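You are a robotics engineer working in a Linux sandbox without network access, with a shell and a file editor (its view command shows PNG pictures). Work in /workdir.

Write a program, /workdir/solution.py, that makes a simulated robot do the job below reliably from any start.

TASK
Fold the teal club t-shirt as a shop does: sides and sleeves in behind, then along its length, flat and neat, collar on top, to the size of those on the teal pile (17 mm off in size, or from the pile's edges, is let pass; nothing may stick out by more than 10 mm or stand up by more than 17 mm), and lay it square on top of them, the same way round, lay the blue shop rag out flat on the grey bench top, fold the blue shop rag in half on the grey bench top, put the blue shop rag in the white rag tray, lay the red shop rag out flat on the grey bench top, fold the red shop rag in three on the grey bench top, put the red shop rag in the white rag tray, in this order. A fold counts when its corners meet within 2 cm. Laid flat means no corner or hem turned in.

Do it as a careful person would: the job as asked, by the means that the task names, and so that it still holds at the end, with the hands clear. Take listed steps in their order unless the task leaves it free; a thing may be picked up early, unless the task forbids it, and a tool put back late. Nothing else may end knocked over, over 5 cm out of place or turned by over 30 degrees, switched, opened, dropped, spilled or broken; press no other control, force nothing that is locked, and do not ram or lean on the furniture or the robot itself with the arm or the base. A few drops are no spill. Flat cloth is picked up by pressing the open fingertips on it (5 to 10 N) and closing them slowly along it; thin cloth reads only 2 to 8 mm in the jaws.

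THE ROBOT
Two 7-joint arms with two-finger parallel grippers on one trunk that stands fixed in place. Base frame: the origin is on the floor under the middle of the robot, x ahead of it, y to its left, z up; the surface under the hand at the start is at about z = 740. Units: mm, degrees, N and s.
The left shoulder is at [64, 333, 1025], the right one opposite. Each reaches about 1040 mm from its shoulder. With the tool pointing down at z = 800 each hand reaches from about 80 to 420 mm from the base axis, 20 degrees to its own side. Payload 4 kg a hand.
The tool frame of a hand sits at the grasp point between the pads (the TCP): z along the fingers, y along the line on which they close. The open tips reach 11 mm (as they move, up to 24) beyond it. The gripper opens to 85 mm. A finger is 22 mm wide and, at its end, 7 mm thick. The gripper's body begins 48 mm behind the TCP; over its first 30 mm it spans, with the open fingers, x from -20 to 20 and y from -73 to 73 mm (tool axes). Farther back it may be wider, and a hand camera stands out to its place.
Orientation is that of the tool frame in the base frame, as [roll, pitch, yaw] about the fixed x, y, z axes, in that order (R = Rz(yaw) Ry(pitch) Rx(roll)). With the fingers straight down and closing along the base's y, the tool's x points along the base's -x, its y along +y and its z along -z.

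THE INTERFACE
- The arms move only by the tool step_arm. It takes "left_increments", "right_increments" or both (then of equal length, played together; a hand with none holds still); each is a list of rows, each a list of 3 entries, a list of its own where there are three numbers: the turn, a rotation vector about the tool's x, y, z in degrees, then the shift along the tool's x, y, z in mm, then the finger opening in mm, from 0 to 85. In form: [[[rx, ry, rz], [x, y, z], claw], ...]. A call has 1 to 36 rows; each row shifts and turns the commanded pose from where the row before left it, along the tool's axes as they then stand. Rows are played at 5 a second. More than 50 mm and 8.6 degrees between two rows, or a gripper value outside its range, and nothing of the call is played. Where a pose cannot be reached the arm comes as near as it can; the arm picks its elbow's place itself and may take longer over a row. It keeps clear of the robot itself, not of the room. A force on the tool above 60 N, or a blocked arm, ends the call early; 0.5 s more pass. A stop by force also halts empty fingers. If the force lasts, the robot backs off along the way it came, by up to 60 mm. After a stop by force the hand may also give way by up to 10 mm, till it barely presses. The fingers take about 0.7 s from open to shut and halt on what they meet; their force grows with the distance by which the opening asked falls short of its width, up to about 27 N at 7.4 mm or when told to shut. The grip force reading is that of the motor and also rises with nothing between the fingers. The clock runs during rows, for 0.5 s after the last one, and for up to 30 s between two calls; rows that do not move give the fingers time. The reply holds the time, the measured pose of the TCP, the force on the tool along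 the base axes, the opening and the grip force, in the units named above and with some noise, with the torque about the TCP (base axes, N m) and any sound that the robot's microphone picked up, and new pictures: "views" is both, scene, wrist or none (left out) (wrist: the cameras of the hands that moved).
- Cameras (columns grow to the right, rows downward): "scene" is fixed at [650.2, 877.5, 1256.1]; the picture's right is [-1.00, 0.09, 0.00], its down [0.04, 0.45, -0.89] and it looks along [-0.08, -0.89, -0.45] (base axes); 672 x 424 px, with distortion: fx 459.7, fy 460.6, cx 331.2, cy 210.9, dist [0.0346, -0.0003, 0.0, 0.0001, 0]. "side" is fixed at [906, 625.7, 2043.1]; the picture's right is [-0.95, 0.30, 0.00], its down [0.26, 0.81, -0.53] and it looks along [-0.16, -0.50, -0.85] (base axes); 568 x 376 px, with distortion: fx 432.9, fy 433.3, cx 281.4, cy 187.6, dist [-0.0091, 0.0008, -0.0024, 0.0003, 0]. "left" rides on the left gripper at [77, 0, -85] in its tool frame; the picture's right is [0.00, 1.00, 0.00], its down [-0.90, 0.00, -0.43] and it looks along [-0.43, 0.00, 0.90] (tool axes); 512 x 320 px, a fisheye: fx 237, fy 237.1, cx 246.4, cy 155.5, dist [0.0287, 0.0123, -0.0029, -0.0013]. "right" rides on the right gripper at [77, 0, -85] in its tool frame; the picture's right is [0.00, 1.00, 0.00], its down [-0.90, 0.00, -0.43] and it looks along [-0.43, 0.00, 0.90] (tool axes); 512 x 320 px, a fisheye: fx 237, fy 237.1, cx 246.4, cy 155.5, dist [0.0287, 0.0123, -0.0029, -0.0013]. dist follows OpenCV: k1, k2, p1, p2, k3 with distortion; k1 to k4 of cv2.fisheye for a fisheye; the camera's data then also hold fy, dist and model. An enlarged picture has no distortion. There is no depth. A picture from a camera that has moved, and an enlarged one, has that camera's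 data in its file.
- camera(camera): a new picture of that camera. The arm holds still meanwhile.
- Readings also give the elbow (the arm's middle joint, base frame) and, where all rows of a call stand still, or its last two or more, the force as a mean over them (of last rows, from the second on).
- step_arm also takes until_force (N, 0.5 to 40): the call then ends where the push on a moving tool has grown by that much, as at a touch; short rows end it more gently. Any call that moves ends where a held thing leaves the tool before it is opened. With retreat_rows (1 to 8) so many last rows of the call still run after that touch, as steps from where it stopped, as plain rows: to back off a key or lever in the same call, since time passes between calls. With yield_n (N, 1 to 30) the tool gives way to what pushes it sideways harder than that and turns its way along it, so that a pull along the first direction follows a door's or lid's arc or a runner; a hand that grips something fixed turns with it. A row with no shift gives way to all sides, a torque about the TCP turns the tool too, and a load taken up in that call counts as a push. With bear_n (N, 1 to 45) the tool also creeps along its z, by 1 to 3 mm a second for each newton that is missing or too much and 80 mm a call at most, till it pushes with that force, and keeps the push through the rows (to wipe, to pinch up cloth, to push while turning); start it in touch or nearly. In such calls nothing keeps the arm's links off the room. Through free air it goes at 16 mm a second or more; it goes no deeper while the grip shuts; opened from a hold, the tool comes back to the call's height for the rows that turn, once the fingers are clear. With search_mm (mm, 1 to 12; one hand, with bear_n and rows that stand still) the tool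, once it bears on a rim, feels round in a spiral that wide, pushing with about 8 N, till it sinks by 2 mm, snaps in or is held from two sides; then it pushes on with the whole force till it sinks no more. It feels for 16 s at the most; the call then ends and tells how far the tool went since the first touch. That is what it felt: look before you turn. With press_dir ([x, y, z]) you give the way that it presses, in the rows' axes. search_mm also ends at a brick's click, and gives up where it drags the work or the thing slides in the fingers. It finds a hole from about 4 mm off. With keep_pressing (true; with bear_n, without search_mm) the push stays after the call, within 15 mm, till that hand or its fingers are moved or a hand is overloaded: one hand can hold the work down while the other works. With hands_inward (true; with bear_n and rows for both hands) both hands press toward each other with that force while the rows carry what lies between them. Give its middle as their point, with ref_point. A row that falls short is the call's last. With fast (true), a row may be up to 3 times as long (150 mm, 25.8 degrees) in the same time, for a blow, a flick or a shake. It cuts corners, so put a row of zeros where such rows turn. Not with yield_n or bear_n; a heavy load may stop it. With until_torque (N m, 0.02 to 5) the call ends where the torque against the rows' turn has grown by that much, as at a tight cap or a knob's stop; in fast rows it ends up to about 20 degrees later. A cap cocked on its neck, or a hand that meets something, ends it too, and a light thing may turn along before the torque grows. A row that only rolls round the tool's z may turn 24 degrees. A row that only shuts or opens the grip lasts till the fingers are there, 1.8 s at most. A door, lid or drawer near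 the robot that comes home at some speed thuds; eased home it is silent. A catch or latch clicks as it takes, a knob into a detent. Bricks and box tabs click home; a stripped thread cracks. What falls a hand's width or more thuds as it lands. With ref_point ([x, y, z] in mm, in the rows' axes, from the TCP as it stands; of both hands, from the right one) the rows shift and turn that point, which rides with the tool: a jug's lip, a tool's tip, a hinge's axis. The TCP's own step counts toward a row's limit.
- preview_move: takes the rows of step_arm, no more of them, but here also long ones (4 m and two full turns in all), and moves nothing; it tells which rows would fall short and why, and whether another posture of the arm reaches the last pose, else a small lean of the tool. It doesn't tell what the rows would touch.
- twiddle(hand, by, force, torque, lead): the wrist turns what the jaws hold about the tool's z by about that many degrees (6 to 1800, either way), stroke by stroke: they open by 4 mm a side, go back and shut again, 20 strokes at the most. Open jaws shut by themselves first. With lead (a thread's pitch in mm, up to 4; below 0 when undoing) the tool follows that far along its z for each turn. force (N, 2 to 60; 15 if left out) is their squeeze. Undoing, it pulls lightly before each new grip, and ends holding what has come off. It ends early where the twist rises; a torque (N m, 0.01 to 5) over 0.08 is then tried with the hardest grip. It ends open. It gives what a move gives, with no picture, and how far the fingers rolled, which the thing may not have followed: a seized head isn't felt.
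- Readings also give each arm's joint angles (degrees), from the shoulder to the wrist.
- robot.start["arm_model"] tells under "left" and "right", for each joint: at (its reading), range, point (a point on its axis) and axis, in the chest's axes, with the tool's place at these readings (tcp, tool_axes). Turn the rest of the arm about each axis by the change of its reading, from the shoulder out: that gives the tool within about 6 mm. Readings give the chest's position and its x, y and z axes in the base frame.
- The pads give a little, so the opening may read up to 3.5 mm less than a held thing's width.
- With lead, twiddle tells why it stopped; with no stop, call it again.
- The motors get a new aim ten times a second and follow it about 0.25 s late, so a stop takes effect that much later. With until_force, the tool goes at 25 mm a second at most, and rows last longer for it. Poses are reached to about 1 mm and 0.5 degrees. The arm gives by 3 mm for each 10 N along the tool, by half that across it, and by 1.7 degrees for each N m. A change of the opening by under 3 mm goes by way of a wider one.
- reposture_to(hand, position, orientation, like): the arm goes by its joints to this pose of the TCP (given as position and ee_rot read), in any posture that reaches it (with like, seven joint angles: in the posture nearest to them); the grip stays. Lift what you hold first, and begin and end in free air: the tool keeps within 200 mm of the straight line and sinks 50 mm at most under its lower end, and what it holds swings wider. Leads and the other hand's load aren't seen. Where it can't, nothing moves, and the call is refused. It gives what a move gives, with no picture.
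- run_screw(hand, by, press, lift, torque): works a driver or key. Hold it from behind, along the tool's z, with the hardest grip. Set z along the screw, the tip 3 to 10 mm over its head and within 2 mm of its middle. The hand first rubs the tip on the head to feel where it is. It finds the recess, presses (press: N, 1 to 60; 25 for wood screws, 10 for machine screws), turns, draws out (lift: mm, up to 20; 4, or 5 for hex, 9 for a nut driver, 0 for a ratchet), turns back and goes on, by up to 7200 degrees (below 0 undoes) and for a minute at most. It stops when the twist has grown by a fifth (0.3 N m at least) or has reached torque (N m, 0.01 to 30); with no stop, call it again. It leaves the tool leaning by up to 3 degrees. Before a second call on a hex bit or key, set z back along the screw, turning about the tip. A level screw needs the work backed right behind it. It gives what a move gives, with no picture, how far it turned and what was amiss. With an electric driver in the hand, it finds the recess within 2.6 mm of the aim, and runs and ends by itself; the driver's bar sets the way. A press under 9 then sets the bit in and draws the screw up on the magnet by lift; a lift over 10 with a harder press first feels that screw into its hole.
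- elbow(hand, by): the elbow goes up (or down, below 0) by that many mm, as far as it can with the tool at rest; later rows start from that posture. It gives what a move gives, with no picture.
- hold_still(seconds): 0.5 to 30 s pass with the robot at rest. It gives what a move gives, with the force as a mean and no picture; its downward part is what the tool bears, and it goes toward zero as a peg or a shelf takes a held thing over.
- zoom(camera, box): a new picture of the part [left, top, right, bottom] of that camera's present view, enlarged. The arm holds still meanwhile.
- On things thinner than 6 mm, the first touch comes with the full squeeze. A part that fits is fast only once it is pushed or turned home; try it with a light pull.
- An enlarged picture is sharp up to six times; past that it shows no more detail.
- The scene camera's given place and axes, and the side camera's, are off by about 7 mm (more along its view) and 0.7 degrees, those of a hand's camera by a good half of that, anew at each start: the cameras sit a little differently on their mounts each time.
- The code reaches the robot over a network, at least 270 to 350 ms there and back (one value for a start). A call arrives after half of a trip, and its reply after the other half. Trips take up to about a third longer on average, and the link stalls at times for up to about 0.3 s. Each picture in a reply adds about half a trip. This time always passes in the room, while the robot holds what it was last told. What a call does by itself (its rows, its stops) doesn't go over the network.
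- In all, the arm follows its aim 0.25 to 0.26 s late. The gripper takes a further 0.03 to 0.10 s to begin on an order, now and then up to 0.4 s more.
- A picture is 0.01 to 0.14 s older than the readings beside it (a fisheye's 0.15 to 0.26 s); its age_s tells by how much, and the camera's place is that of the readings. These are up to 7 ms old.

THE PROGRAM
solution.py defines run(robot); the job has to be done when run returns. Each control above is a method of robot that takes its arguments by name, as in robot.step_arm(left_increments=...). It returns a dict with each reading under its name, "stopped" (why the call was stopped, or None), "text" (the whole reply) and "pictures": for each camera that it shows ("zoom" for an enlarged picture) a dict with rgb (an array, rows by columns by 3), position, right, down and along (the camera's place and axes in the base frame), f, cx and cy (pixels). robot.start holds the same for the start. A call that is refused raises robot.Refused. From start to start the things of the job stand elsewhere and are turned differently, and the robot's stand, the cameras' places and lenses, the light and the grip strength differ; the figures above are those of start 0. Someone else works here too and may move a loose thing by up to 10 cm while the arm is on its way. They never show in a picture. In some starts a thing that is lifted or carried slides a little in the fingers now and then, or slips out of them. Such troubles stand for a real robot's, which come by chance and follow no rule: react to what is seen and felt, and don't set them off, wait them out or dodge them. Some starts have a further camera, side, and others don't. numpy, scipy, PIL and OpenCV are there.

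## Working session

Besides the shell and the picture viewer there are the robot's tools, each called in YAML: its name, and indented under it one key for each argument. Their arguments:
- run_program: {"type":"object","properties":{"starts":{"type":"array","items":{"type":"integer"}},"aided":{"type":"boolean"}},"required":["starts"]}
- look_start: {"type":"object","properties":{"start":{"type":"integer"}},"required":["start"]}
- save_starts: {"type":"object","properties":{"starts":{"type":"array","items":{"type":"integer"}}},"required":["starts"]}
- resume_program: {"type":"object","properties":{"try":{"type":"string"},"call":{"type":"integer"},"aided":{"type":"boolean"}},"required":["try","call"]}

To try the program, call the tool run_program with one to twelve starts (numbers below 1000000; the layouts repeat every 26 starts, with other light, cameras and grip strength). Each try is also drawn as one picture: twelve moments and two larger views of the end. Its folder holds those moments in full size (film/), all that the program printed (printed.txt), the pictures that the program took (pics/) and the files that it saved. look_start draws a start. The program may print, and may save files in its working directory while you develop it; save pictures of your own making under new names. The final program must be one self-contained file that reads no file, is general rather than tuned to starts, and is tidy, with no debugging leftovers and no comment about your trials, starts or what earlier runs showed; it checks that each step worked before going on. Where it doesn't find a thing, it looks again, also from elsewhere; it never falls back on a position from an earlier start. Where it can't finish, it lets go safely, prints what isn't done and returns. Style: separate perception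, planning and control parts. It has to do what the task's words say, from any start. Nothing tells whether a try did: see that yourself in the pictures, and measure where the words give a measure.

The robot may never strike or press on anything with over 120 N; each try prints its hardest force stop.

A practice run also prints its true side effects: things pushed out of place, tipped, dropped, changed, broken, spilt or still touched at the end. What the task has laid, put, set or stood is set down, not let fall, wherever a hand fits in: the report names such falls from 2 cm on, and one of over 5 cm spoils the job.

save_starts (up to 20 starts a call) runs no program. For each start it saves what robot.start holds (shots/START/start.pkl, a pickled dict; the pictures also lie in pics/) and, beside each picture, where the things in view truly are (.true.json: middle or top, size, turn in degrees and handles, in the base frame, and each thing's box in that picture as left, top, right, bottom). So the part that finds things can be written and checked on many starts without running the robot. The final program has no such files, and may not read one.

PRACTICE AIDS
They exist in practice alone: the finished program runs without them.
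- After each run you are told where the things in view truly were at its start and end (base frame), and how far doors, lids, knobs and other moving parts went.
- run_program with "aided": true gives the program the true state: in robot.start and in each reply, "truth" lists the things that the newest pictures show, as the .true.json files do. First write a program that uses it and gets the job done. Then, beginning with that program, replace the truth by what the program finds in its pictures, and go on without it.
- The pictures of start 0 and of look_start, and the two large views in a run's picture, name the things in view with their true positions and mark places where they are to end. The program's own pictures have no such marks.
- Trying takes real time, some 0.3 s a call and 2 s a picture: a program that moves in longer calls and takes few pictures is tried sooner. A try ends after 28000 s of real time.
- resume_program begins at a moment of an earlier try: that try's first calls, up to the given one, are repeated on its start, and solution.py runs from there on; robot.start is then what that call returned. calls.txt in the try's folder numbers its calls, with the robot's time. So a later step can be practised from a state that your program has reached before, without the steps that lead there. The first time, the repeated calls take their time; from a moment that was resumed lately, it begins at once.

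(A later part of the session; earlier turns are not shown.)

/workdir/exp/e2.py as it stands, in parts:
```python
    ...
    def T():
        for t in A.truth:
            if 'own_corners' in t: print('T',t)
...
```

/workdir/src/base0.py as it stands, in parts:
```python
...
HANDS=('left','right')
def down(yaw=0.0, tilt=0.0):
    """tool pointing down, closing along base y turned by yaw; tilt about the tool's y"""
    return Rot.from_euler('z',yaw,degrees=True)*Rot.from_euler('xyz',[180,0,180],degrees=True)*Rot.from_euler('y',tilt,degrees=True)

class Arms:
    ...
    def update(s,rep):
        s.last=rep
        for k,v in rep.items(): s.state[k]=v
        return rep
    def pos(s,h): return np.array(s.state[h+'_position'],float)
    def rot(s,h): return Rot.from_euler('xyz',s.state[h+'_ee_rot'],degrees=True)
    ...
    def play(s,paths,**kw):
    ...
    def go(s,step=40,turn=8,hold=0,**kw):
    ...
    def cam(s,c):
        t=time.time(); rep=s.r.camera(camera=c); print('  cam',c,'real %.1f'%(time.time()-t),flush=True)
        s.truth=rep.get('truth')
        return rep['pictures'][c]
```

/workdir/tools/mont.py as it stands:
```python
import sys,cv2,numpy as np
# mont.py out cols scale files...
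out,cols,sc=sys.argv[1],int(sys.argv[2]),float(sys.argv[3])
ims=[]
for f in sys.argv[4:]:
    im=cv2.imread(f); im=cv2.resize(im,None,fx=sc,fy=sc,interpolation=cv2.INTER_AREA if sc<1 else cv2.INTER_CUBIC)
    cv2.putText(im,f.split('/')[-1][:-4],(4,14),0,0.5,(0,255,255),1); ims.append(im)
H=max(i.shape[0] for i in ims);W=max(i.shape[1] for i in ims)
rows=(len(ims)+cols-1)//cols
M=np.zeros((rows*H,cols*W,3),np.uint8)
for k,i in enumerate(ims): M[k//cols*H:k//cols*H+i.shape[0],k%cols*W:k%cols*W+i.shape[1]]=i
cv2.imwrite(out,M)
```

View /workdir/out/m.png

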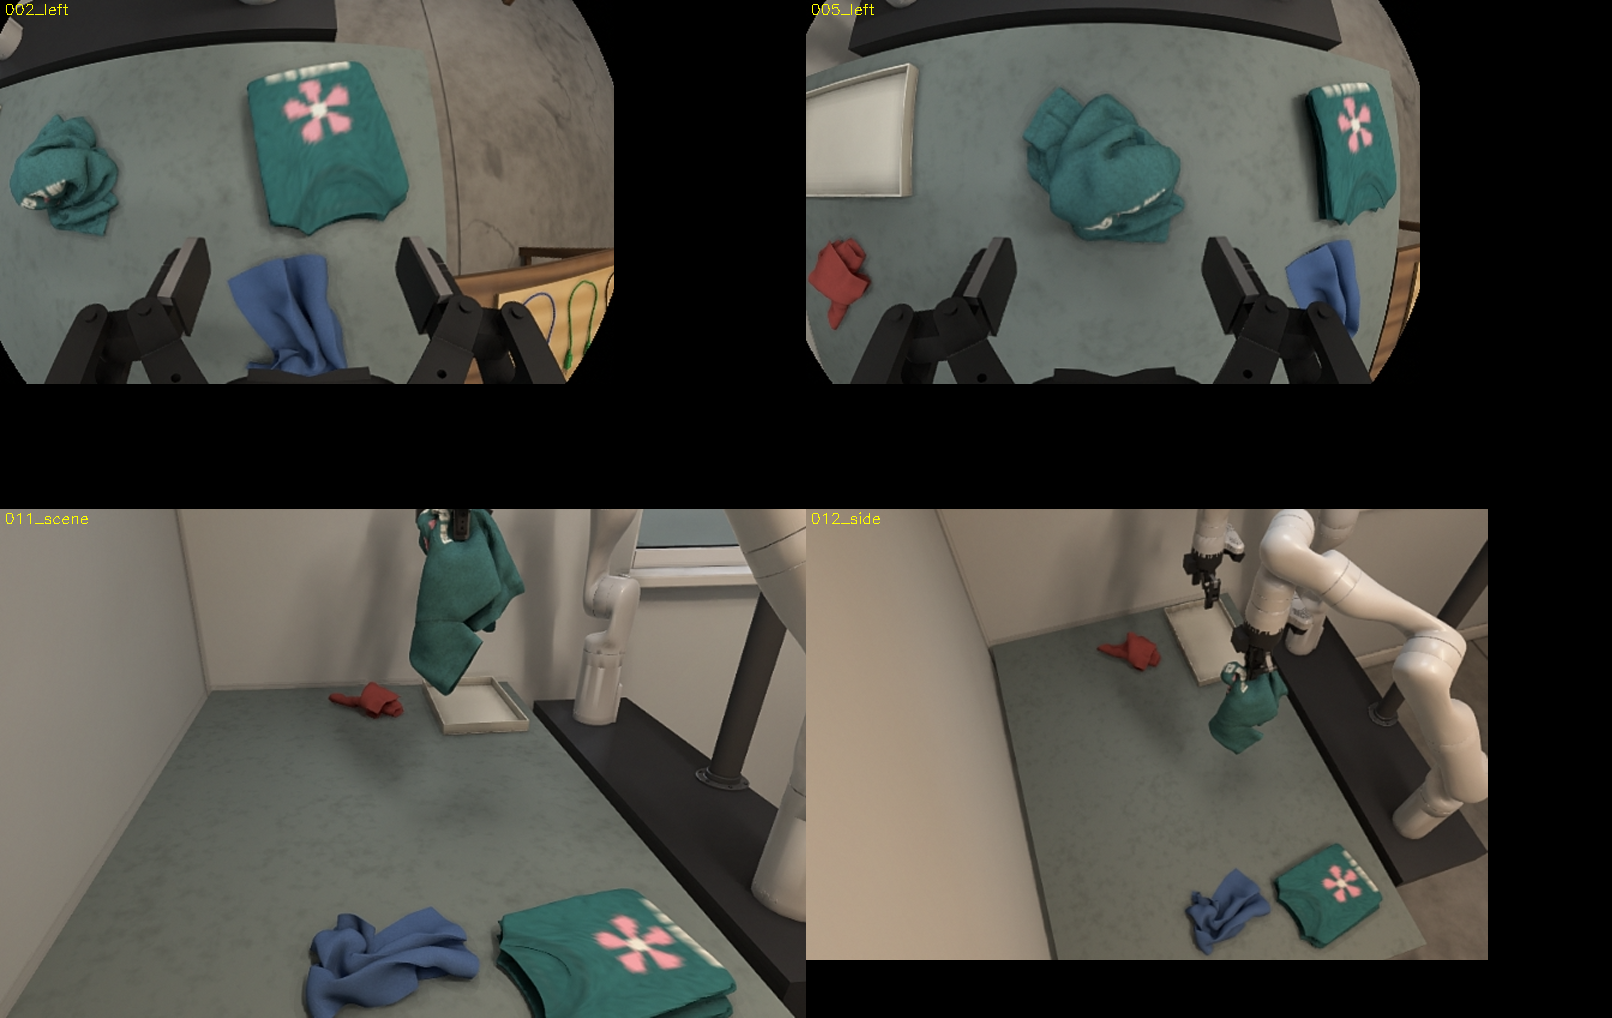

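```bash
cd /workdir; which gcc cc g++ clang tcc rustc go; python3 -c "import numba" ; python3 -c "import matplotlib"; cat > src/kin0.py <<'E'
import numpy as np, math
from scipy.spatial.transform import Rotation as Rot, Slerp
def _rotm(a,t):
    x,y,z=a; c,s=math.cos(t),math.sin(t); C=1-c
    return np.array([[c+x*x*C,x*y*C-z*s,x*z*C+y*s],[y*x*C+z*s,c+y*y*C,y*z*C-x*s],[z*x*C-y*s,z*y*C+x*s,c+z*z*C]])
class Kin:
    def __init__(s,m,chest):
        s.at=np.array(m['at']);s.lo,s.hi=np.array(m['range']).T
        s.pt=np.array(m['point'])+chest;s.ax=np.array(m['axis']);s.ax/=np.linalg.norm(s.ax,axis=1)[:,None]
        s.tcp=np.array(m['tcp'])+chest;s.R0=Rot.from_matrix(np.array(m['tool_axes']).T).as_matrix()
    def fk(s,q):
        R=np.eye(3);t=np.zeros(3);P=np.zeros((7,3));Ax=np.zeros((7,3))
        for i in range(7):
            P[i]=R@s.pt[i]+t;Ax[i]=R@s.ax[i]
            R=R@_rotm(s.ax[i],math.radians(q[i]-s.at[i]));t=P[i]-R@s.pt[i]
        return R@s.tcp+t,R@s.R0,P,Ax
    def ik(s,q,p,R,it=20,W=None,null=None):
        q=np.array(q,float)
        for k in range(it):
            x,Rx,P,Ax=s.fk(q)
            e=np.r_[(p-x)/1000,Rot.from_matrix(R@Rx.T).as_rotvec()*0.3]
            if np.linalg.norm(e)<1e-4 and k: break
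            J=np.vstack([np.cross(Ax,x-P).T/1000,Ax.T*0.3])
            free=np.ones(7) if W is None else W.copy()
            for _ in range(3):
                Jw=J*free
                dq=np.degrees(Jw.T@np.linalg.solve(J@Jw.T+1e-5*np.eye(6),e))
                bad=((q>=s.hi)&(dq>0))|((q<=s.lo)&(dq<0))
                if not bad.any():break
                free[bad]=0
            m=np.abs(dq).max()
            if m>10:dq*=10/m
            q=np.clip(q+dq,s.lo,s.hi)
        return q,np.linalg.norm(e)*1000
E
cat > /tmp/t.py <<'E'
import sys,pickle;sys.path.insert(0,'src')
from kin0 import *; from base0 import down
np.set_printoptions(precision=1,suppress=True,linewidth=150)
st=pickle.load(open('shots/0/start.pkl','rb'))
K=Kin(st['arm_model']['left'],np.array(st['chest position']))
KR=Kin(st['arm_model']['right'],np.array(st['chest position']))
def test(K,data):
  q=K.at.copy()
  for p,R,obs in data:
    x,R0,_,_=K.fk(q); sl=Slerp([0,1],Rot.concatenate([Rot.from_matrix(R0),R]))
    for i in range(1,21): q,e=K.ik(q,x+(np.array(p)-x)*i/20,sl(i/20).as_matrix())
    print(q,round(e,1),'\n',np.array(obs),K.fk(obs)[0],K.fk(obs)[2][3]); q=np.array(obs)
test(K,[([500,400,1000],down(0,35),[-16.7, 50.4, -27.3, 51.4, 18.2, 116.9, 175.0]),([458,25,1000],down(0,25),[18.1, 48.6, -30.7, 51.2, 5.7, 103.8, 137.1]),([408,25,880],down(0),[15.2, 37.7, -40.7, 96.7, 28.6, 56.2, 113.6]),([408,25,800],down(0),[18.6, 44.8, -35.6, 100.9, 34.8, 45.9, 108.8]),([484.6,44,1207.7],down(0),[25.7, 35.1, -28.2, 29.7, 17.9, 117.3, 139.3])])
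test(KR,[([450,-300,1100],down(0),[36.7, 12.0, 41.3, 85.5, -7.9, 85.4, -175.4])])
E
python3 /tmp/t.py
```

```text
[-17.1  50.6 -27.8  51.3  18.4 117.  175. ] 0.1 
 [-16.7  50.4 -27.3  51.4  18.2 116.9 175. ] [ 500.2  398.5 1000.6] [ 367.1  428.4 1295.4]
[ 18.1  48.5 -30.9  51.4   5.9 103.4 136.9] 0.0 
 [ 18.1  48.6 -30.7  51.2   5.7 103.8 137.1] [ 457.9   26.1 1000.5] [ 360.   238.5 1305.6]
[ 23.7  34.1 -26.6  96.8  18.2  53.4 122.8] 0.0 
 [ 15.2  37.7 -40.7  96.7  28.6  56.2 113.6] [408.5  25.2 879.7] [ 307.   270.  1360.4]
[ 18.7  44.7 -35.4 101.   34.7  45.7 108.8] 0.0 
 [ 18.6  44.8 -35.6 100.9  34.8  45.9 108.8] [407.6  24.8 800.2] [ 340.7  242.4 1326.1]
[ 27.7  34.4 -20.7  29.7  13.  117.  140.9] 0.0 
 [ 25.7  35.1 -28.2  29.7  17.9 117.3 139.3] [ 484.8   44.4 1207.6] [ 278.5  231.6 1370.9]
[  37.8   12.1   42.8   85.7   -8.2   85.4 -175. ] 0.0 
 [  36.7   12.    41.3   85.5   -7.9   85.4 -175.4] [ 450.9 -299.5 1100.4] [ 137.7 -280.9 1435.6]which: no gcc in (/usr/local/sbin:/usr/local/bin:/usr/sbin:/usr/bin:/sbin:/bin)
which: no cc in (/usr/local/sbin:/usr/local/bin:/usr/sbin:/usr/bin:/sbin:/bin)
which: no g++ in (/usr/local/sbin:/usr/local/bin:/usr/sbin:/usr/bin:/sbin:/bin)
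which: no clang in (/usr/local/sbin:/usr/local/bin:/usr/sbin:/usr/bin:/sbin:/bin)
which: no tcc in (/usr/local/sbin:/usr/local/bin:/usr/sbin:/usr/bin:/sbin:/bin)
which: no rustc in (/usr/local/sbin:/usr/local/bin:/usr/sbin:/usr/bin:/sbin:/bin)
which: no go in (/usr/local/sbin:/usr/local/bin:/usr/sbin:/usr/bin:/sbin:/bin)
Traceback (most recent call last):
  File "<string>", line 1, in <module>
    import numba
ModuleNotFoundError: No module named 'numba'
Traceback (most recent call last):
  File "<string>", line 1, in <module>
    import matplotlib
ModuleNotFoundError: No module named 'matplotlib'
```

```bash
cd /workdir; cat > src/see0.py <<'E'
BENCH=740.0
class View:
    def __init__(s,pic):
        s.rgb=pic['rgb'];s.c=np.array(pic['position'],float)
        s.R=np.array([pic['right'],pic['down'],pic['along']],float)
        s.f=pic['f'];s.fy=pic.get('fy',pic['f']);s.cx=pic['cx'];s.cy=pic['cy']
        s.model=pic.get('model');s.d=np.array(pic.get('dist',np.zeros(5)),float)
    def project(s,P):
        v=(np.asarray(P,float)-s.c)@s.R.T
        x,y,z=v[...,0],v[...,1],v[...,2]
        if s.model=='fisheye':
            r=np.hypot(x,y)+1e-9;t=np.arctan2(r,z);t2=t*t;d=s.d
            k=t*(1+t2*(d[0]+t2*(d[1]+t2*(d[2]+t2*d[3]))))/r
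            a,b=x*k,y*k;bad=t>1.1
        else:
            bad=z<1;z=np.maximum(z,1);a,b=x/z,y/z;r2=a*a+b*b;d=s.d
            k=1+r2*(d[0]+r2*(d[1]+r2*d[4]));bad=bad|(r2>2)
            a,b=a*k+2*d[2]*a*b+d[3]*(r2+2*a*a),b*k+d[2]*(r2+2*b*b)+2*d[3]*a*b
        return np.stack([np.where(bad,-1e4,a*s.f+s.cx),np.where(bad,-1e4,b*s.fy+s.cy)],-1)
    def ortho(s,box,res=1.0,z=None):
        x0,x1,y0,y1=box
        X,Y=np.meshgrid(np.arange(x1,x0,-res),np.arange(y1,y0,-res),indexing='ij')
        uv=s.project(np.stack([X,Y,np.full_like(X,BENCH+2 if z is None else z)],-1)).astype(np.float32)
        return cv2.remap(s.rgb,uv[...,0],uv[...,1],cv2.INTER_CUBIC)
def masks(rgb):
    f=cv2.GaussianBlur(rgb.astype(np.float32),(0,0),1.0)+4
    a=np.log(f[...,0]/f[...,1]);b=np.log(f[...,2]/f[...,1])
    return dict(teal=(a<-0.42)&(b<0.2),blue=(b>0.25)&(a<-0.05),red=(a>0.6))
E
cat > src/dev0.py <<'E'
NAMES=dict(teal='teal club t-shirt',blue='blue shop rag',red='red shop rag')
BOX=(180,1000,-500,600)
def px(p,res=1.5): return (int((BOX[3]-p[1])/res),int((BOX[1]-p[0])/res))
class Dev:
    def __init__(s,robot):
        s.A=Arms(robot);s.n=0;s.r=robot
        s.K={h:Kin(robot.start['arm_model'][h],np.array(robot.start['chest position'])) for h in HANDS}
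    def truth(s,c):
        return [t for t in s.A.truth if t['name']==NAMES[c]][0]
    def look(s,h,c,near=None):
        v=View(s.A.cam(h));o=v.ortho(BOX,1.5);m=masks(o)[c].astype(np.uint8)
        t=s.truth(c);print('T',t)
        n,lab,st,cen=cv2.connectedComponentsWithStats(m)
        cp=np.array(px(t['centre']))
        k=min([i for i in range(1,n) if st[i,4]>800],key=lambda i:np.linalg.norm(cen[i]-cp))
        r,cc=np.nonzero(lab==k);P=np.c_[BOX[1]-r*1.5,BOX[3]-cc*1.5]
        im=o[:,:,::-1].copy()
        for i,p in enumerate(t['own_corners']+([t['neck']] if 'neck' in t else [])):
            cv2.circle(im,px(p),4,(0,255,255),1);cv2.putText(im,str(i),px(p),0,0.5,(0,255,255),1)
        s.n+=1;cv2.imwrite('o%02d.png'%s.n,im)
        return P
    def pinch(s,h,p,yaw,w=50,force=7,tilt=0,rows=8):
        A=s.A;R=down(yaw,tilt)
        A.go(**{h:([p[0],p[1],850],R,w)})
        A.go(**{h:([p[0],p[1],BENCH+32],R,w)})
        A.go(**{h:([p[0],p[1],BENCH+8],R,w)},step=4,until_force=3)
        z=[[0,0,0],[0,0,0]]
        t=time.time()
        rep=A.update(s.r.step_arm(**{h+'_increments':[z+[w]]+[z+[max(0,w*(1-i/rows))] for i in range(1,rows+1)]+[z+[0]]},bear_n=force));A.grip[h]=0
        print('  pinch real %.1f'%(time.time()-t),rep['t'],rep[h+'_position'],rep[h+'_force'],rep[h+'_width'],rep['text'].split('\n')[-3:])
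    def path(s,h,wps,step=40,**kw):
        A=s.A;p,R=A.pos(h),A.rot(h);out=[]
        for q,Q in wps:
            q=np.array(q,float);n=max(1,math.ceil(np.linalg.norm(q-p)/step),math.ceil(math.degrees((R.inv()*Q).magnitude())/8))
            sl=Slerp([0,1],Rot.concatenate([R,Q]))
            out+=[(p+(q-p)*i/n,sl(i/n),A.grip[h]) for i in range(1,n+1)];p,R=q,Q
        rep=A.play({h:out},**kw)
        for l in rep['text'].split('\n'):
            if 'reach' in l or 'leant' in l or 'left the' in l: print('   !!',l)
        return rep
E
cat > exp/e3.py <<'E'
def run(robot):
    D=Dev(robot);A=D.A
    A.truth=robot.start['truth']
    c={650:'teal',719:'blue',836:'red'}[int(robot.start['pictures']['scene']['position'][0])]
    off=[t for t in A.truth if t['name']=='grey bench top'][0]['top'][1]+10
    h='right' if c=='red' else 'left'
    o='left' if c=='red' else 'right'
    sg=1 if h=='left' else -1
    print(robot.reposture_to(hand='right',position=[450,-330,1100],orientation=down(60).as_euler('xyz',degrees=True).tolist())['text'])
    A.update(robot.hold_still(seconds=0.5))
    A.go(left=([450,330,1100],down(-60)))
    t=D.truth(c);p=np.array(t['centre'])
    Y=-60*sg
    if c=='teal':
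        A.go(left=([p[0],p[1],880],down(Y)));A.go(left=([p[0],p[1],815],down(Y),50));A.go(left=(None,None,0),hold=2)
    else: D.pinch(h,p,Y,w=60)
    for k in range(3):
        L=(300 if k==0 else 560) if c=='teal' else (220 if k==0 else 360)
        y0=off-sg*230
        p=A.pos(h)
        top=min(760+L,1320)
        D.path(h,[([p[0],p[1],950],down(Y)),([520,y0,top],down(Y,-45 if L>400 else -15))])
        A.cam('scene');print('T',D.truth(c))
        y1=y0+sg*min(L+60,530)
        D.path(h,[([540,y0+(y1-y0)*0.8,800],down(Y)),([540,y1,775],down(Y))])
        A.go(**{h:(None,None,60)},hold=2)
        D.path(h,[([540,y1,900],down(Y)),([560,off+sg*40,1130],down(0,10))])
        P=D.look(h,c)
        if k==2: break
        d=np.linalg.norm(P-[540,y1],axis=1);tip=P[d>d.max()-30].mean(0)
        print('tip',tip)
        D.pinch(h,tip,Y,w=45)
E
cat src/base0.py src/kin0.py src/see0.py src/dev0.py exp/e3.py > solution.py
```

```text
(no output)
```

run_program:
  starts: [0,2,4]
  aided: true

```text
start 0: the program ran to its end; ended at 86 s after 32 calls; force stops 0; side effects: club tee is still touched; picture: runs/005_start0/film.png
truly, at the start (base frame, mm): teal club t-shirt middle [408.0, 25.0, 772.0], its own corners (two of the hem, then the upper outer ends) [[396.0, 103.0, 741.0], [411.0, 32.0, 741.0], [314.0, -33.0, 741.0], [479.0, 86.0, 741.0]], the middle of its top edge [393.0, -61.0, 745.0], 21% lying open; blue shop rag middle [627.0, 401.0, 756.0], its own corners [[677.0, 325.0, 741.0], [665.0, 438.0, 741.0], [523.0, 416.0, 741.0], [551.0, 303.0, 741.0]], 31% lying open; grey bench top top [610.0, -10.0, 740.0], turned -90.0 degrees; white rag tray top [341.0, -432.0, 744.0], turned -89.0 degrees; red shop rag middle [587.0, -444.0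, 761.0], its own corners [[574.0, -444.0, 741.0], [520.0, -406.0, 761.0], [517.0, -448.0, 768.0], [705.0, -503.0, 752.0]], 22% lying open; white rag tray middle [341.0, -432.0, 754.0], turned -89.0 degrees
truly, at the end (base frame, mm): teal club t-shirt middle [507.0, 214.0, 762.0], its own corners (two of the hem, then the upper outer ends) [[531.0, 266.0, 762.0], [545.0, 189.0, 804.0], [505.0, 390.0, 754.0], [476.0, 96.0, 747.0]], the middle of its top edge [548.0, 213.0, 761.0], 20% lying open; blue shop rag middle [625.0, 406.0, 756.0], its own corners [[677.0, 325.0, 741.0], [665.0, 438.0, 741.0], [522.0, 424.0, 741.0], [528.0, 325.0, 741.0]], 30% lying open; grey bench top top [610.0, -10.0, 740.0], turned -90.0 degrees; white rag tray top [341.0, -432.0, 744.0], turned -89.0 degrees; red shop rag middle [587.0, -444.0, 761.0], its own corners [[574.0, -444.0, 741.0], [520.0, -406.0, 761.0], [517.0, -448.0, 768.0], [705.0, -503.0, 752.0]], 22% lying open; folded club t-shirt middle [369.0, 433.0, 771.0], turned -77.0 degrees; folded club t-shirt middle [380.0, 445.0, 750.0], turned -80.0 degrees; white rag tray middle [341.0, -432.0, 754.0], turned -89.0 degrees
0.02, 0.02]
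left_width: 45.1
left_gripper_force: 0.4
left_joint angles: [22.9, 78.4, -67.3, 48.7, 66.1, 81.4, 172.8]
left_elbow: [442.7, 180.3, 1114.6]
right_position: [450.1, -330.1, 1100.1]
right_ee_rot: [180.0, 0.2, -119.8]
right_force: [0.3, -0.3, 0.0]
right_ft_torque: [0.0, -0.03, 0.03]
right_width: 85.2
right_gripper_force: 0.1
right_joint angles: [10.2, 10.3, 13.1, 85.2, -2.6, 84.7, -116.8]
right_elbow: [136.3, -321.2, 1439.7]
left joints allow a turn about the tool's z of: [0.0, -360.0]
chest position: [0.1, -0.1, 1024.9]
chest axes: [[1.0, 0.0, 0.0], [0.0, 1.0, 0.0], [0.0, 0.0, 1.0]]
stopped in row 4 (left hand): the force on the tool changed by as much as was asked; the commanded pose now lies on the row's line, as far along as the tool got
  pinch real 28.0 76.1 [561.6, -109.9, 766.3] [1.7, 0.1, 8.3] 6.0 ["left joints allow a turn about the tool's z of: [0.0, -360.0]", 'chest position: [0.0, -0.1, 1024.9]', 'chest axes: [[1.0, 0.0, 0.0001], [0.0, 1.0, 0.0], [-0.0001, 0.0, 1.0]]']
  step 15 real 9.0 t 78.4 None ('left', [560.5, -109.0, 911.7], [-179.7, 0.2, 120.1], [0.3, 0.2, -0.3], 4.1, 26.3)
   !! left hand out of reach, approached as far as the arm can: row 5 (row 5: joint 7 at its end (1 is at the shoulder); short by 33.0 mm and 0.0 degrees)
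  cam scene real 1.9
T {'name': 'teal club t-shirt', 'centre': [522.0, 64.0, 771.0], 'corners': [[521.0, 310.0, 751.0], [470.0, -64.0, 765.0], [577.0, -130.0, 900.0], [556.0, 304.0, 759.0]], 'top_z': 912.0, 'own_corners': [[573.0, -134.0, 890.0], [548.0, -19.0, 742.0], [537.0, 313.0, 756.0], [474.0, -49.0, 746.0]], 'lies_open': 0.28, 'neck': [556.0, 122.0, 763.0]}
  step 12 real 14.7 t 82.4 None ('left', [537.1, 300.2, 777.9], [179.6, 0.1, 120.5], [0.0, -1.5, 2.1], 4.1, 26.6)
  step 3 real 8.6 t 84.5 None ('left', [536.2, 299.6, 776.9], [179.5, 0.0, 120.5], [0.7, -0.3, 0.6], 60.4, 0.1)
  step 13 real 4.4 t 85.6 None ('left', [536.2, 299.6, 776.9], [179.5, 0.0, 120.5], [0.0, -0.1, 0.4], 60.4, 0.0)
   !! left hand out of reach, approached as far as the arm can: row 1 (row 1: joint 7 at its end (1 is at the shoulder); short by 31.0 mm and 1.0 degrees)
  cam left real 2.1
T {'name': 'teal club t-shirt', 'centre': [507.0, 214.0, 762.0], 'corners': [[440.0, 111.0, 772.0], [587.0, 158.0, 759.0], [525.0, 384.0, 758.0], [495.0, 390.0, 748.0]], 'top_z': 812.0, 'own_corners': [[531.0, 266.0, 762.0], [545.0, 189.0, 804.0], [505.0, 390.0, 754.0], [476.0, 96.0, 747.0]], 'lies_open': 0.2, 'neck': [548.0, 213.0, 761.0]}

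start 2: the program crashed; ended at 14 s after 7 calls; force stops 0; side effects: none; picture: runs/005_start2/film.png
truly, at the start (base frame, mm): teal club t-shirt middle [433.0, 114.0, 772.0], its own corners (two of the hem, then the upper outer ends) [[422.0, 192.0, 741.0], [436.0, 121.0, 741.0], [338.0, 57.0, 741.0], [505.0, 174.0, 741.0]], the middle of its top edge [417.0, 28.0, 745.0], 20% lying open; blue shop rag middle [627.0, 501.0, 756.0], its own corners [[677.0, 425.0, 741.0], [665.0, 538.0, 741.0], [523.0, 516.0, 741.0], [551.0, 403.0, 741.0]], 31% lying open; grey bench top top [610.0, 90.0, 740.0], turned -90.0 degrees; white rag tray top [324.0, -340.0, 744.0], turned -93.0 degrees; red shop rag middle [587.0, -344.0, 761.0], its own corners [[574.0, -344.0, 741.0], [520.0, -306.0, 761.0], [517.0, -348.0, 768.0], [705.0, -403.0, 752.0]], 22% lying open; white rag tray middle [324.0, -340.0, 754.0], turned -93.0 degrees
truly, at the end (base frame, mm): teal club t-shirt middle [433.0, 114.0, 772.0], its own corners (two of the hem, then the upper outer ends) [[422.0, 192.0, 741.0], [436.0, 121.0, 741.0], [338.0, 57.0, 741.0], [505.0, 174.0, 741.0]], the middle of its top edge [417.0, 28.0, 745.0], 20% lying open; blue shop rag middle [627.0, 501.0, 756.0], its own corners [[677.0, 425.0, 741.0], [665.0, 538.0, 741.0], [523.0, 516.0, 741.0], [551.0, 403.0, 741.0]], 31% lying open; grey bench top top [610.0, 90.0, 740.0], turned -90.0 degrees; white rag tray top [324.0, -340.0, 744.0], turned -93.0 degrees; red shop rag middle [587.0, -344.0, 761.0], its own corners [[574.0, -344.0, 741.0], [520.0, -306.0, 761.0], [517.0, -348.0, 768.0], [705.0, -403.0, 752.0]], 22% lying open; folded club t-shirt middle [370.0, 485.0, 771.0], turned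 -102.0 degrees; folded club t-shirt middle [380.0, 483.0, 750.0], turned -104.0 degrees; white rag tray middle [324.0, -340.0, 754.0], turned -93.0 degrees
t: 4.5
left_position: [376.1, 10.0, 1029.0]
left_ee_rot: [180.0, 0.0, 180.0]
left_force: [0.9, 0.1, -0.2]
left_ft_torque: [0.01, 0.0, 0.0]
left_width: 85.4
left_gripper_force: 0.0
left_joint angles: [40.2, 20.6, -7.2, 84.4, 2.6, 75.1, 132.4]
left_elbow: [172.8, 237.3, 1417.5]
right_position: [449.9, -329.8, 1099.7]
right_ee_rot: [-180.0, 0.1, -120.2]
right_force: [-0.8, -0.4, -0.3]
right_ft_torque: [0.0, -0.03, 0.0]
right_width: 85.2
right_gripper_force: 0.1
right_joint angles: [-20.8, 12.2, -26.2, 84.2, 5.3, 84.8, -125.5]
right_elbow: [135.8, -364.6, 1438.9]
chest position: [-0.1, 0.0, 1024.7]
chest axes: [[1.0, 0.0, 0.0], [0.0, 1.0, 0.0], [0.0, 0.0, 1.0]]
  step 9 real 2.3 t 9.4 None ('left', [446.5, 317.8, 1098.1], [-179.9, 0.3, 122.3], [0.0, 0.1, 0.0], 85.4, 0.1)
  step 9 real 0.6 t 10.5 None ('left', [452.0, 322.6, 1088.7], [-179.9, 0.2, 122.3], [-0.1, 0.6, -0.6], 60.3, 0.0)
  step 11 real 0.6 t 11.6 None ('left', [461.2, 332.5, 1069.0], [179.9, 0.4, 122.5], [1.1, 0.1, -1.0], 60.3, 0.1)
  step 100 real 1.5 t 13.9 None ('left', [469.3, 341.3, 1048.1], [179.8, 0.4, 122.5], [0.4, -0.1, -0.1], 60.3, 0.1)
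Traceback (most recent call last):
  File "solution.py", line 173, in run
    else: D.pinch(h,p,Y,w=60)
          ~~~~~~~^^^^^^^^^^^^
  File "solution.py", line 143, in pinch
    A.go(**{h:([p[0],p[1],BENCH+8],R,w)},step=4,until_force=3)
    ~~~~^^^^^^^^^^^^^^^^^^^^^^^^^^^^^^^^^^^^^^^^^^^^^^^^^^^^^^
  File "solution.py", line 51, in go
    return s.play(paths,**kw)
           ~~~~~~^^^^^^^^^^^^
  File "solution.py", line 33, in play
    rep=s.update(s.r.step_arm(**a,**k))
                 ~~~~~~~~~~~~^^^^^^^^^
Refused: row 1 steps farther than a row can; nothing moved

start 4: the program ran to its end; ended at 85 s after 33 calls; force stops 0; side effects: none; picture: runs/005_start4/film.png
truly, at the start (base frame, mm): teal club t-shirt middle [421.0, 124.0, 772.0], its own corners (two of the hem, then the upper outer ends) [[415.0, 203.0, 741.0], [425.0, 131.0, 741.0], [324.0, 72.0, 741.0], [497.0, 181.0, 741.0]], the middle of its top edge [401.0, 40.0, 745.0], 20% lying open; blue shop rag middle [630.0, 498.0, 758.0], its own corners [[679.0, 425.0, 741.0], [664.0, 538.0, 741.0], [532.0, 528.0, 772.0], [555.0, 397.0, 741.0]], 29% lying open; grey bench top top [610.0, 90.0, 740.0], turned -90.0 degrees; white rag tray top [316.0, -294.0, 744.0], turned -92.0 degrees; red shop rag middle [587.0, -344.0, 761.0], its own corners [[575.0, -344.0, 741.0], [520.0, -306.0, 761.0], [517.0, -348.0, 768.0], [706.0, -402.0, 752.0]], 22% lying open; white rag tray middle [316.0, -294.0, 754.0], turned -92.0 degrees
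truly, at the end (base frame, mm): teal club t-shirt middle [422.0, 124.0, 772.0], its own corners (two of the hem, then the upper outer ends) [[415.0, 203.0, 741.0], [425.0, 131.0, 741.0], [324.0, 72.0, 741.0], [497.0, 181.0, 741.0]], the middle of its top edge [401.0, 40.0, 745.0], 20% lying open; blue shop rag middle [630.0, 498.0, 758.0], its own corners [[679.0, 425.0, 741.0], [664.0, 538.0, 741.0], [532.0, 528.0, 772.0], [555.0, 397.0, 741.0]], 29% lying open; grey bench top top [610.0, 90.0, 740.0], turned -90.0 degrees; white rag tray top [316.0, -294.0, 744.0], turned -92.0 degrees; red shop rag middle [531.0, -2.0, 751.0], its own corners [[523.0, 88.0, 747.0], [508.0, -33.0, 744.0], [503.0, 34.0, 744.0], [537.0, -31.0, 741.0]], 31% lying open; folded club t-shirt middle [418.0, 511.0, 771.0], turned -83.0 degrees; folded club t-shirt middle [430.0, 521.0, 750.0], turned -86.0 degrees

left_force: [-0.3, 0.9, -0.2]
left_ft_torque: [-0.03, -0.04, 0.01]
left_width: 85.2
left_gripper_force: 0.0
left_joint angles: [-39.8, 57.5, -119.4, 84.7, 55.9, 117.3, 175.6]
left_elbow: [322.4, 566.0, 1256.1]
right_position: [565.6, 124.4, 764.0]
right_ee_rot: [-180.0, 0.2, -119.9]
right_force: [0.1, 0.9, 0.1]
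right_ft_torque: [-0.03, -0.05, -0.01]
right_width: 45.8
right_gripper_force: 0.3
right_joint angles: [60.8, 77.2, 68.8, 46.6, -66.3, 83.9, -137.8]
right_elbow: [268.6, 21.6, 1112.0]
right joints allow a turn about the tool's z of: [30.0, -330.0]
chest position: [0.1, 0.0, 1024.8]
chest axes: [[1.0, 0.0, 0.0], [0.0, 1.0, 0.0], [0.0, 0.0, 1.0]]
stopped in row 4 (right hand): the force on the tool changed by as much as was asked; the commanded pose now lies on the row's line, as far along as the tool got
  pinch real 28.9 71.8 [566.2, 124.3, 766.3] [-0.2, 0.4, 5.9] 4.1 ["right joints allow a turn about the tool's z of: [30.0, -330.0]", 'chest position: [-0.0, 0.0, 1024.8]', 'chest axes: [[1.0, 0.0, 0.0001], [0.0, 1.0, 0.0], [-0.0001, 0.0, 1.0]]']
  step 12 real 12.5 t 75.2 None ('right', [558.1, 165.5, 980.6], [179.7, 3.3, -120.1], [0.1, -0.7, 0.9], 4.1, 9.3)
   !! right hand out of reach, approached as far as the arm can: row 7 (row 7: joint 4 at its end (1 is at the shoulder); short by 20.0 mm and 1.0 degrees)
  cam scene real 1.5
T {'name': 'red shop rag', 'centre': [553.0, 143.0, 841.0], 'corners': [[468.0, 162.0, 817.0], [526.0, 29.0, 741.0], [623.0, 84.0, 749.0], [570.0, 230.0, 883.0]], 'top_z': 969.0, 'own_corners': [[546.0, 144.0, 741.0], [554.0, 167.0, 890.0], [552.0, 160.0, 818.0], [526.0, 29.0, 741.0]], 'lies_open': 0.25}
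  step 10 real 13.9 t 79.3 None ('right', [539.2, -86.2, 777.3], [-180.0, 0.5, -119.8], [0.1, 2.0, 3.4], 4.1, 10.2)
  step 3 real 6.0 t 81.3 None ('right', [538.1, -87.6, 775.0], [-179.7, -0.2, -120.0], [0.7, -0.7, 0.0], 60.3, 0.0)
  step 12 real 4.0 t 84.5 None ('right', [552.1, 6.6, 1051.2], [178.5, -6.4, -159.1], [0.1, 0.2, -0.6], 60.3, 0.0)
   !! right hand out of reach, approached as far as the arm can: row 10 (row 10: joint 6, 7 at its end (1 is at the shoulder); short by 27.0 mm and 6.0 degrees)
  cam right real 0.9
T {'name': 'red shop rag', 'centre': [531.0, -2.0, 751.0], 'corners': [[426.0, 13.0, 752.0], [525.0, -103.0, 767.0], [618.0, 62.0, 760.0], [523.0, 88.0, 747.0]], 'top_z': 789.0, 'own_corners': [[523.0, 88.0, 747.0], [508.0, -33.0, 744.0], [503.0, 34.0, 744.0], [537.0, -31.0, 741.0]], 'lies_open': 0.31}
```

```bash
cd /workdir; for s in 0 2 4; do ls -la --time-style=full-iso runs/005_start$s | awk '{print $7,$9}' | tr '\n' ' '; echo; grep -oE "real [0-9.]+" runs/005_start$s/printed.txt | awk '{s+=$2} END {print s}'; done;  grep -E "step|pinch|!!|^tip" runs/005_start0/printed.txt | cut -c1-170; python3 tools/mont.py out/m.png 3 0.8 runs/005_start0/o*.png runs/005_start4/o*.png
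```

```text
  08:15:11.730125424 . 08:10:18.750138581 .. 00:00:00.000000000 calls.txt 08:15:11.718125425 film 00:00:00.000000000 film.png 08:11:38.418135004 o01.png 08:13:34.370129796 o02.png 08:14:50.994126355 o03.png 08:14:50.889927832 pics 08:14:50.982126356 printed.txt 08:10:18.755724038 solution.py 
269.4
  08:10:32.194137978 . 08:10:18.750138581 .. 00:00:00.000000000 calls.txt 08:10:32.190137978 film 00:00:00.000000000 film.png 08:10:18.252412853 pics 08:10:26.942138214 printed.txt 08:10:17.934995000 solution.py 
5
  08:13:49.426129120 . 08:10:18.750138581 .. 00:00:00.000000000 calls.txt 08:13:49.414129121 film 00:00:00.000000000 film.png 08:11:30.254135370 o01.png 08:12:27.134132816 o02.png 08:13:42.450129434 o03.png 08:13:42.332473563 pics 08:13:42.426129435 printed.txt 08:10:14.321600268 solution.py 
205.3
  step 11 real 2.5 t 8.4 None ('left', [448.0, 315.5, 1097.3], [179.8, 0.1, 122.2], [0.4, 0.5, 0.4], 85.3, 0.0)
  step 10 real 2.2 t 11.9 None ('left', [408.9, 26.7, 879.9], [-179.9, 0.2, 120.2], [0.5, -0.3, -0.5], 85.3, 0.0)
  step 2 real 2.6 t 13.2 None ('left', [407.4, 25.3, 815.0], [-180.0, -0.1, 119.8], [0.3, 0.0, 0.7], 50.5, 0.1)
  step 3 real 11.9 t 16.4 None ('left', [407.6, 24.2, 814.9], [-180.0, -0.1, 119.8], [-0.8, -0.1, 0.6], 6.0, 15.4)
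  step 12 real 15.4 t 20.2 None ('left', [516.2, -222.0, 1056.0], [179.9, 14.4, 120.1], [1.1, -0.6, -1.4], 5.6, 27.4)
   !! left hand out of reach, approached as far as the arm can: row 12 (row 12: joint 7 at its end (1 is at the shoulder); short by 10.0 mm and 0.0 degrees)
  step 12 real 16.4 t 23.9 None ('left', [541.7, 127.1, 779.8], [179.9, 1.2, 120.0], [0.5, -3.6, 13.6], 5.6, 27.1)
  step 3 real 15.1 t 27.1 None ('left', [542.2, 127.7, 783.2], [180.0, 1.7, 120.2], [0.2, 1.2, 0.8], 59.7, 0.2)
  step 11 real 8.0 t 30.6 None ('left', [558.9, 47.5, 1084.0], [179.8, -9.5, 170.4], [-0.7, -0.1, -0.5], 59.7, 0.1)
   !! left hand out of reach, approached as far as the arm can: row 10 (row 10: joint 6 at its end (1 is at the shoulder); short by 6.0 mm and 2.0 degrees)
tip [521.13519313 -94.95064378]
  step 7 real 1.3 t 33.4 None ('left', [522.0, -95.0, 849.0], [179.7, -0.1, 120.2], [-1.3, 0.0, -0.5], 44.6, 0.1)
  step 2 real 3.1 t 34.8 None ('left', [521.4, -93.8, 772.2], [-179.9, 0.0, 120.0], [-0.1, 0.1, 1.1], 44.6, 0.1)
  step 7 real 5.9 t 36.2 stopped in row 3 (left hand): the force on the tool changed by as much as was asked; the commanded pose now lies on the row's line, as far along 
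  pinch real 48.2 45.2 [523.8, -94.6, 771.7] [1.6, 1.0, 6.9] 6.9 ["left joints allow a turn about the tool's z of: [10.0, -360.0]", 'chest position: [0.0, -0.1, 1024.9]',
  step 15 real 24.5 t 49.8 None ('left', [519.9, -229.6, 1314.4], [-179.7, 45.0, 120.3], [0.1, -0.3, -0.2], 6.4, 4.5)
  step 20 real 17.6 t 55.3 None ('left', [540.9, 286.5, 781.7], [-179.9, -0.1, 119.9], [0.2, -0.3, 0.5], 6.4, 4.9)
   !! left hand out of reach, approached as far as the arm can: row 20 (row 20: joint 7 at its end (1 is at the shoulder); short by 16.0 mm and 0.0 degrees)
  step 3 real 6.6 t 57.1 None ('left', [541.1, 286.3, 782.1], [-180.0, -0.2, 119.9], [-0.5, 0.2, -0.8], 60.0, 0.1)
  step 12 real 6.0 t 62.1 None ('left', [557.4, 65.7, 1104.3], [-179.6, -9.0, 173.7], [0.4, -0.5, 0.7], 60.0, 0.0)
   !! left hand out of reach, approached as far as the arm can: row 12 (row 12: joint 6 at its end (1 is at the shoulder); short by 37.0 mm and 6.0 degrees)
tip [ 559.48979592 -109.7585034 ]
  step 8 real 1.5 t 65.4 None ('left', [560.9, -108.5, 851.3], [-180.0, 0.1, 120.3], [0.1, 0.1, 0.8], 45.1, 0.1)
  step 2 real 1.3 t 66.7 None ('left', [559.2, -109.6, 771.2], [180.0, 0.0, 119.8], [-0.3, -0.7, 1.0], 45.1, 0.1)
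  step 6 real 4.9 t 68.3 stopped in row 4 (left hand): the force on the tool changed by as much as was asked; the commanded pose now lies on the row's line, as far along 
  pinch real 28.0 76.1 [561.6, -109.9, 766.3] [1.7, 0.1, 8.3] 6.0 ["left joints allow a turn about the tool's z of: [0.0, -360.0]", 'chest position: [0.0, -0.1, 1024.9]',
  step 15 real 9.0 t 78.4 None ('left', [560.5, -109.0, 911.7], [-179.7, 0.2, 120.1], [0.3, 0.2, -0.3], 4.1, 26.3)
   !! left hand out of reach, approached as far as the arm can: row 5 (row 5: joint 7 at its end (1 is at the shoulder); short by 33.0 mm and 0.0 degrees)
  step 12 real 14.7 t 82.4 None ('left', [537.1, 300.2, 777.9], [179.6, 0.1, 120.5], [0.0, -1.5, 2.1], 4.1, 26.6)
  step 3 real 8.6 t 84.5 None ('left', [536.2, 299.6, 776.9], [179.5, 0.0, 120.5], [0.7, -0.3, 0.6], 60.4, 0.1)
  step 13 real 4.4 t 85.6 None ('left', [536.2, 299.6, 776.9], [179.5, 0.0, 120.5], [0.0, -0.1, 0.4], 60.4, 0.0)
   !! left hand out of reach, approached as far as the arm can: row 1 (row 1: joint 7 at its end (1 is at the shoulder); short by 31.0 mm and 1.0 degrees)
```

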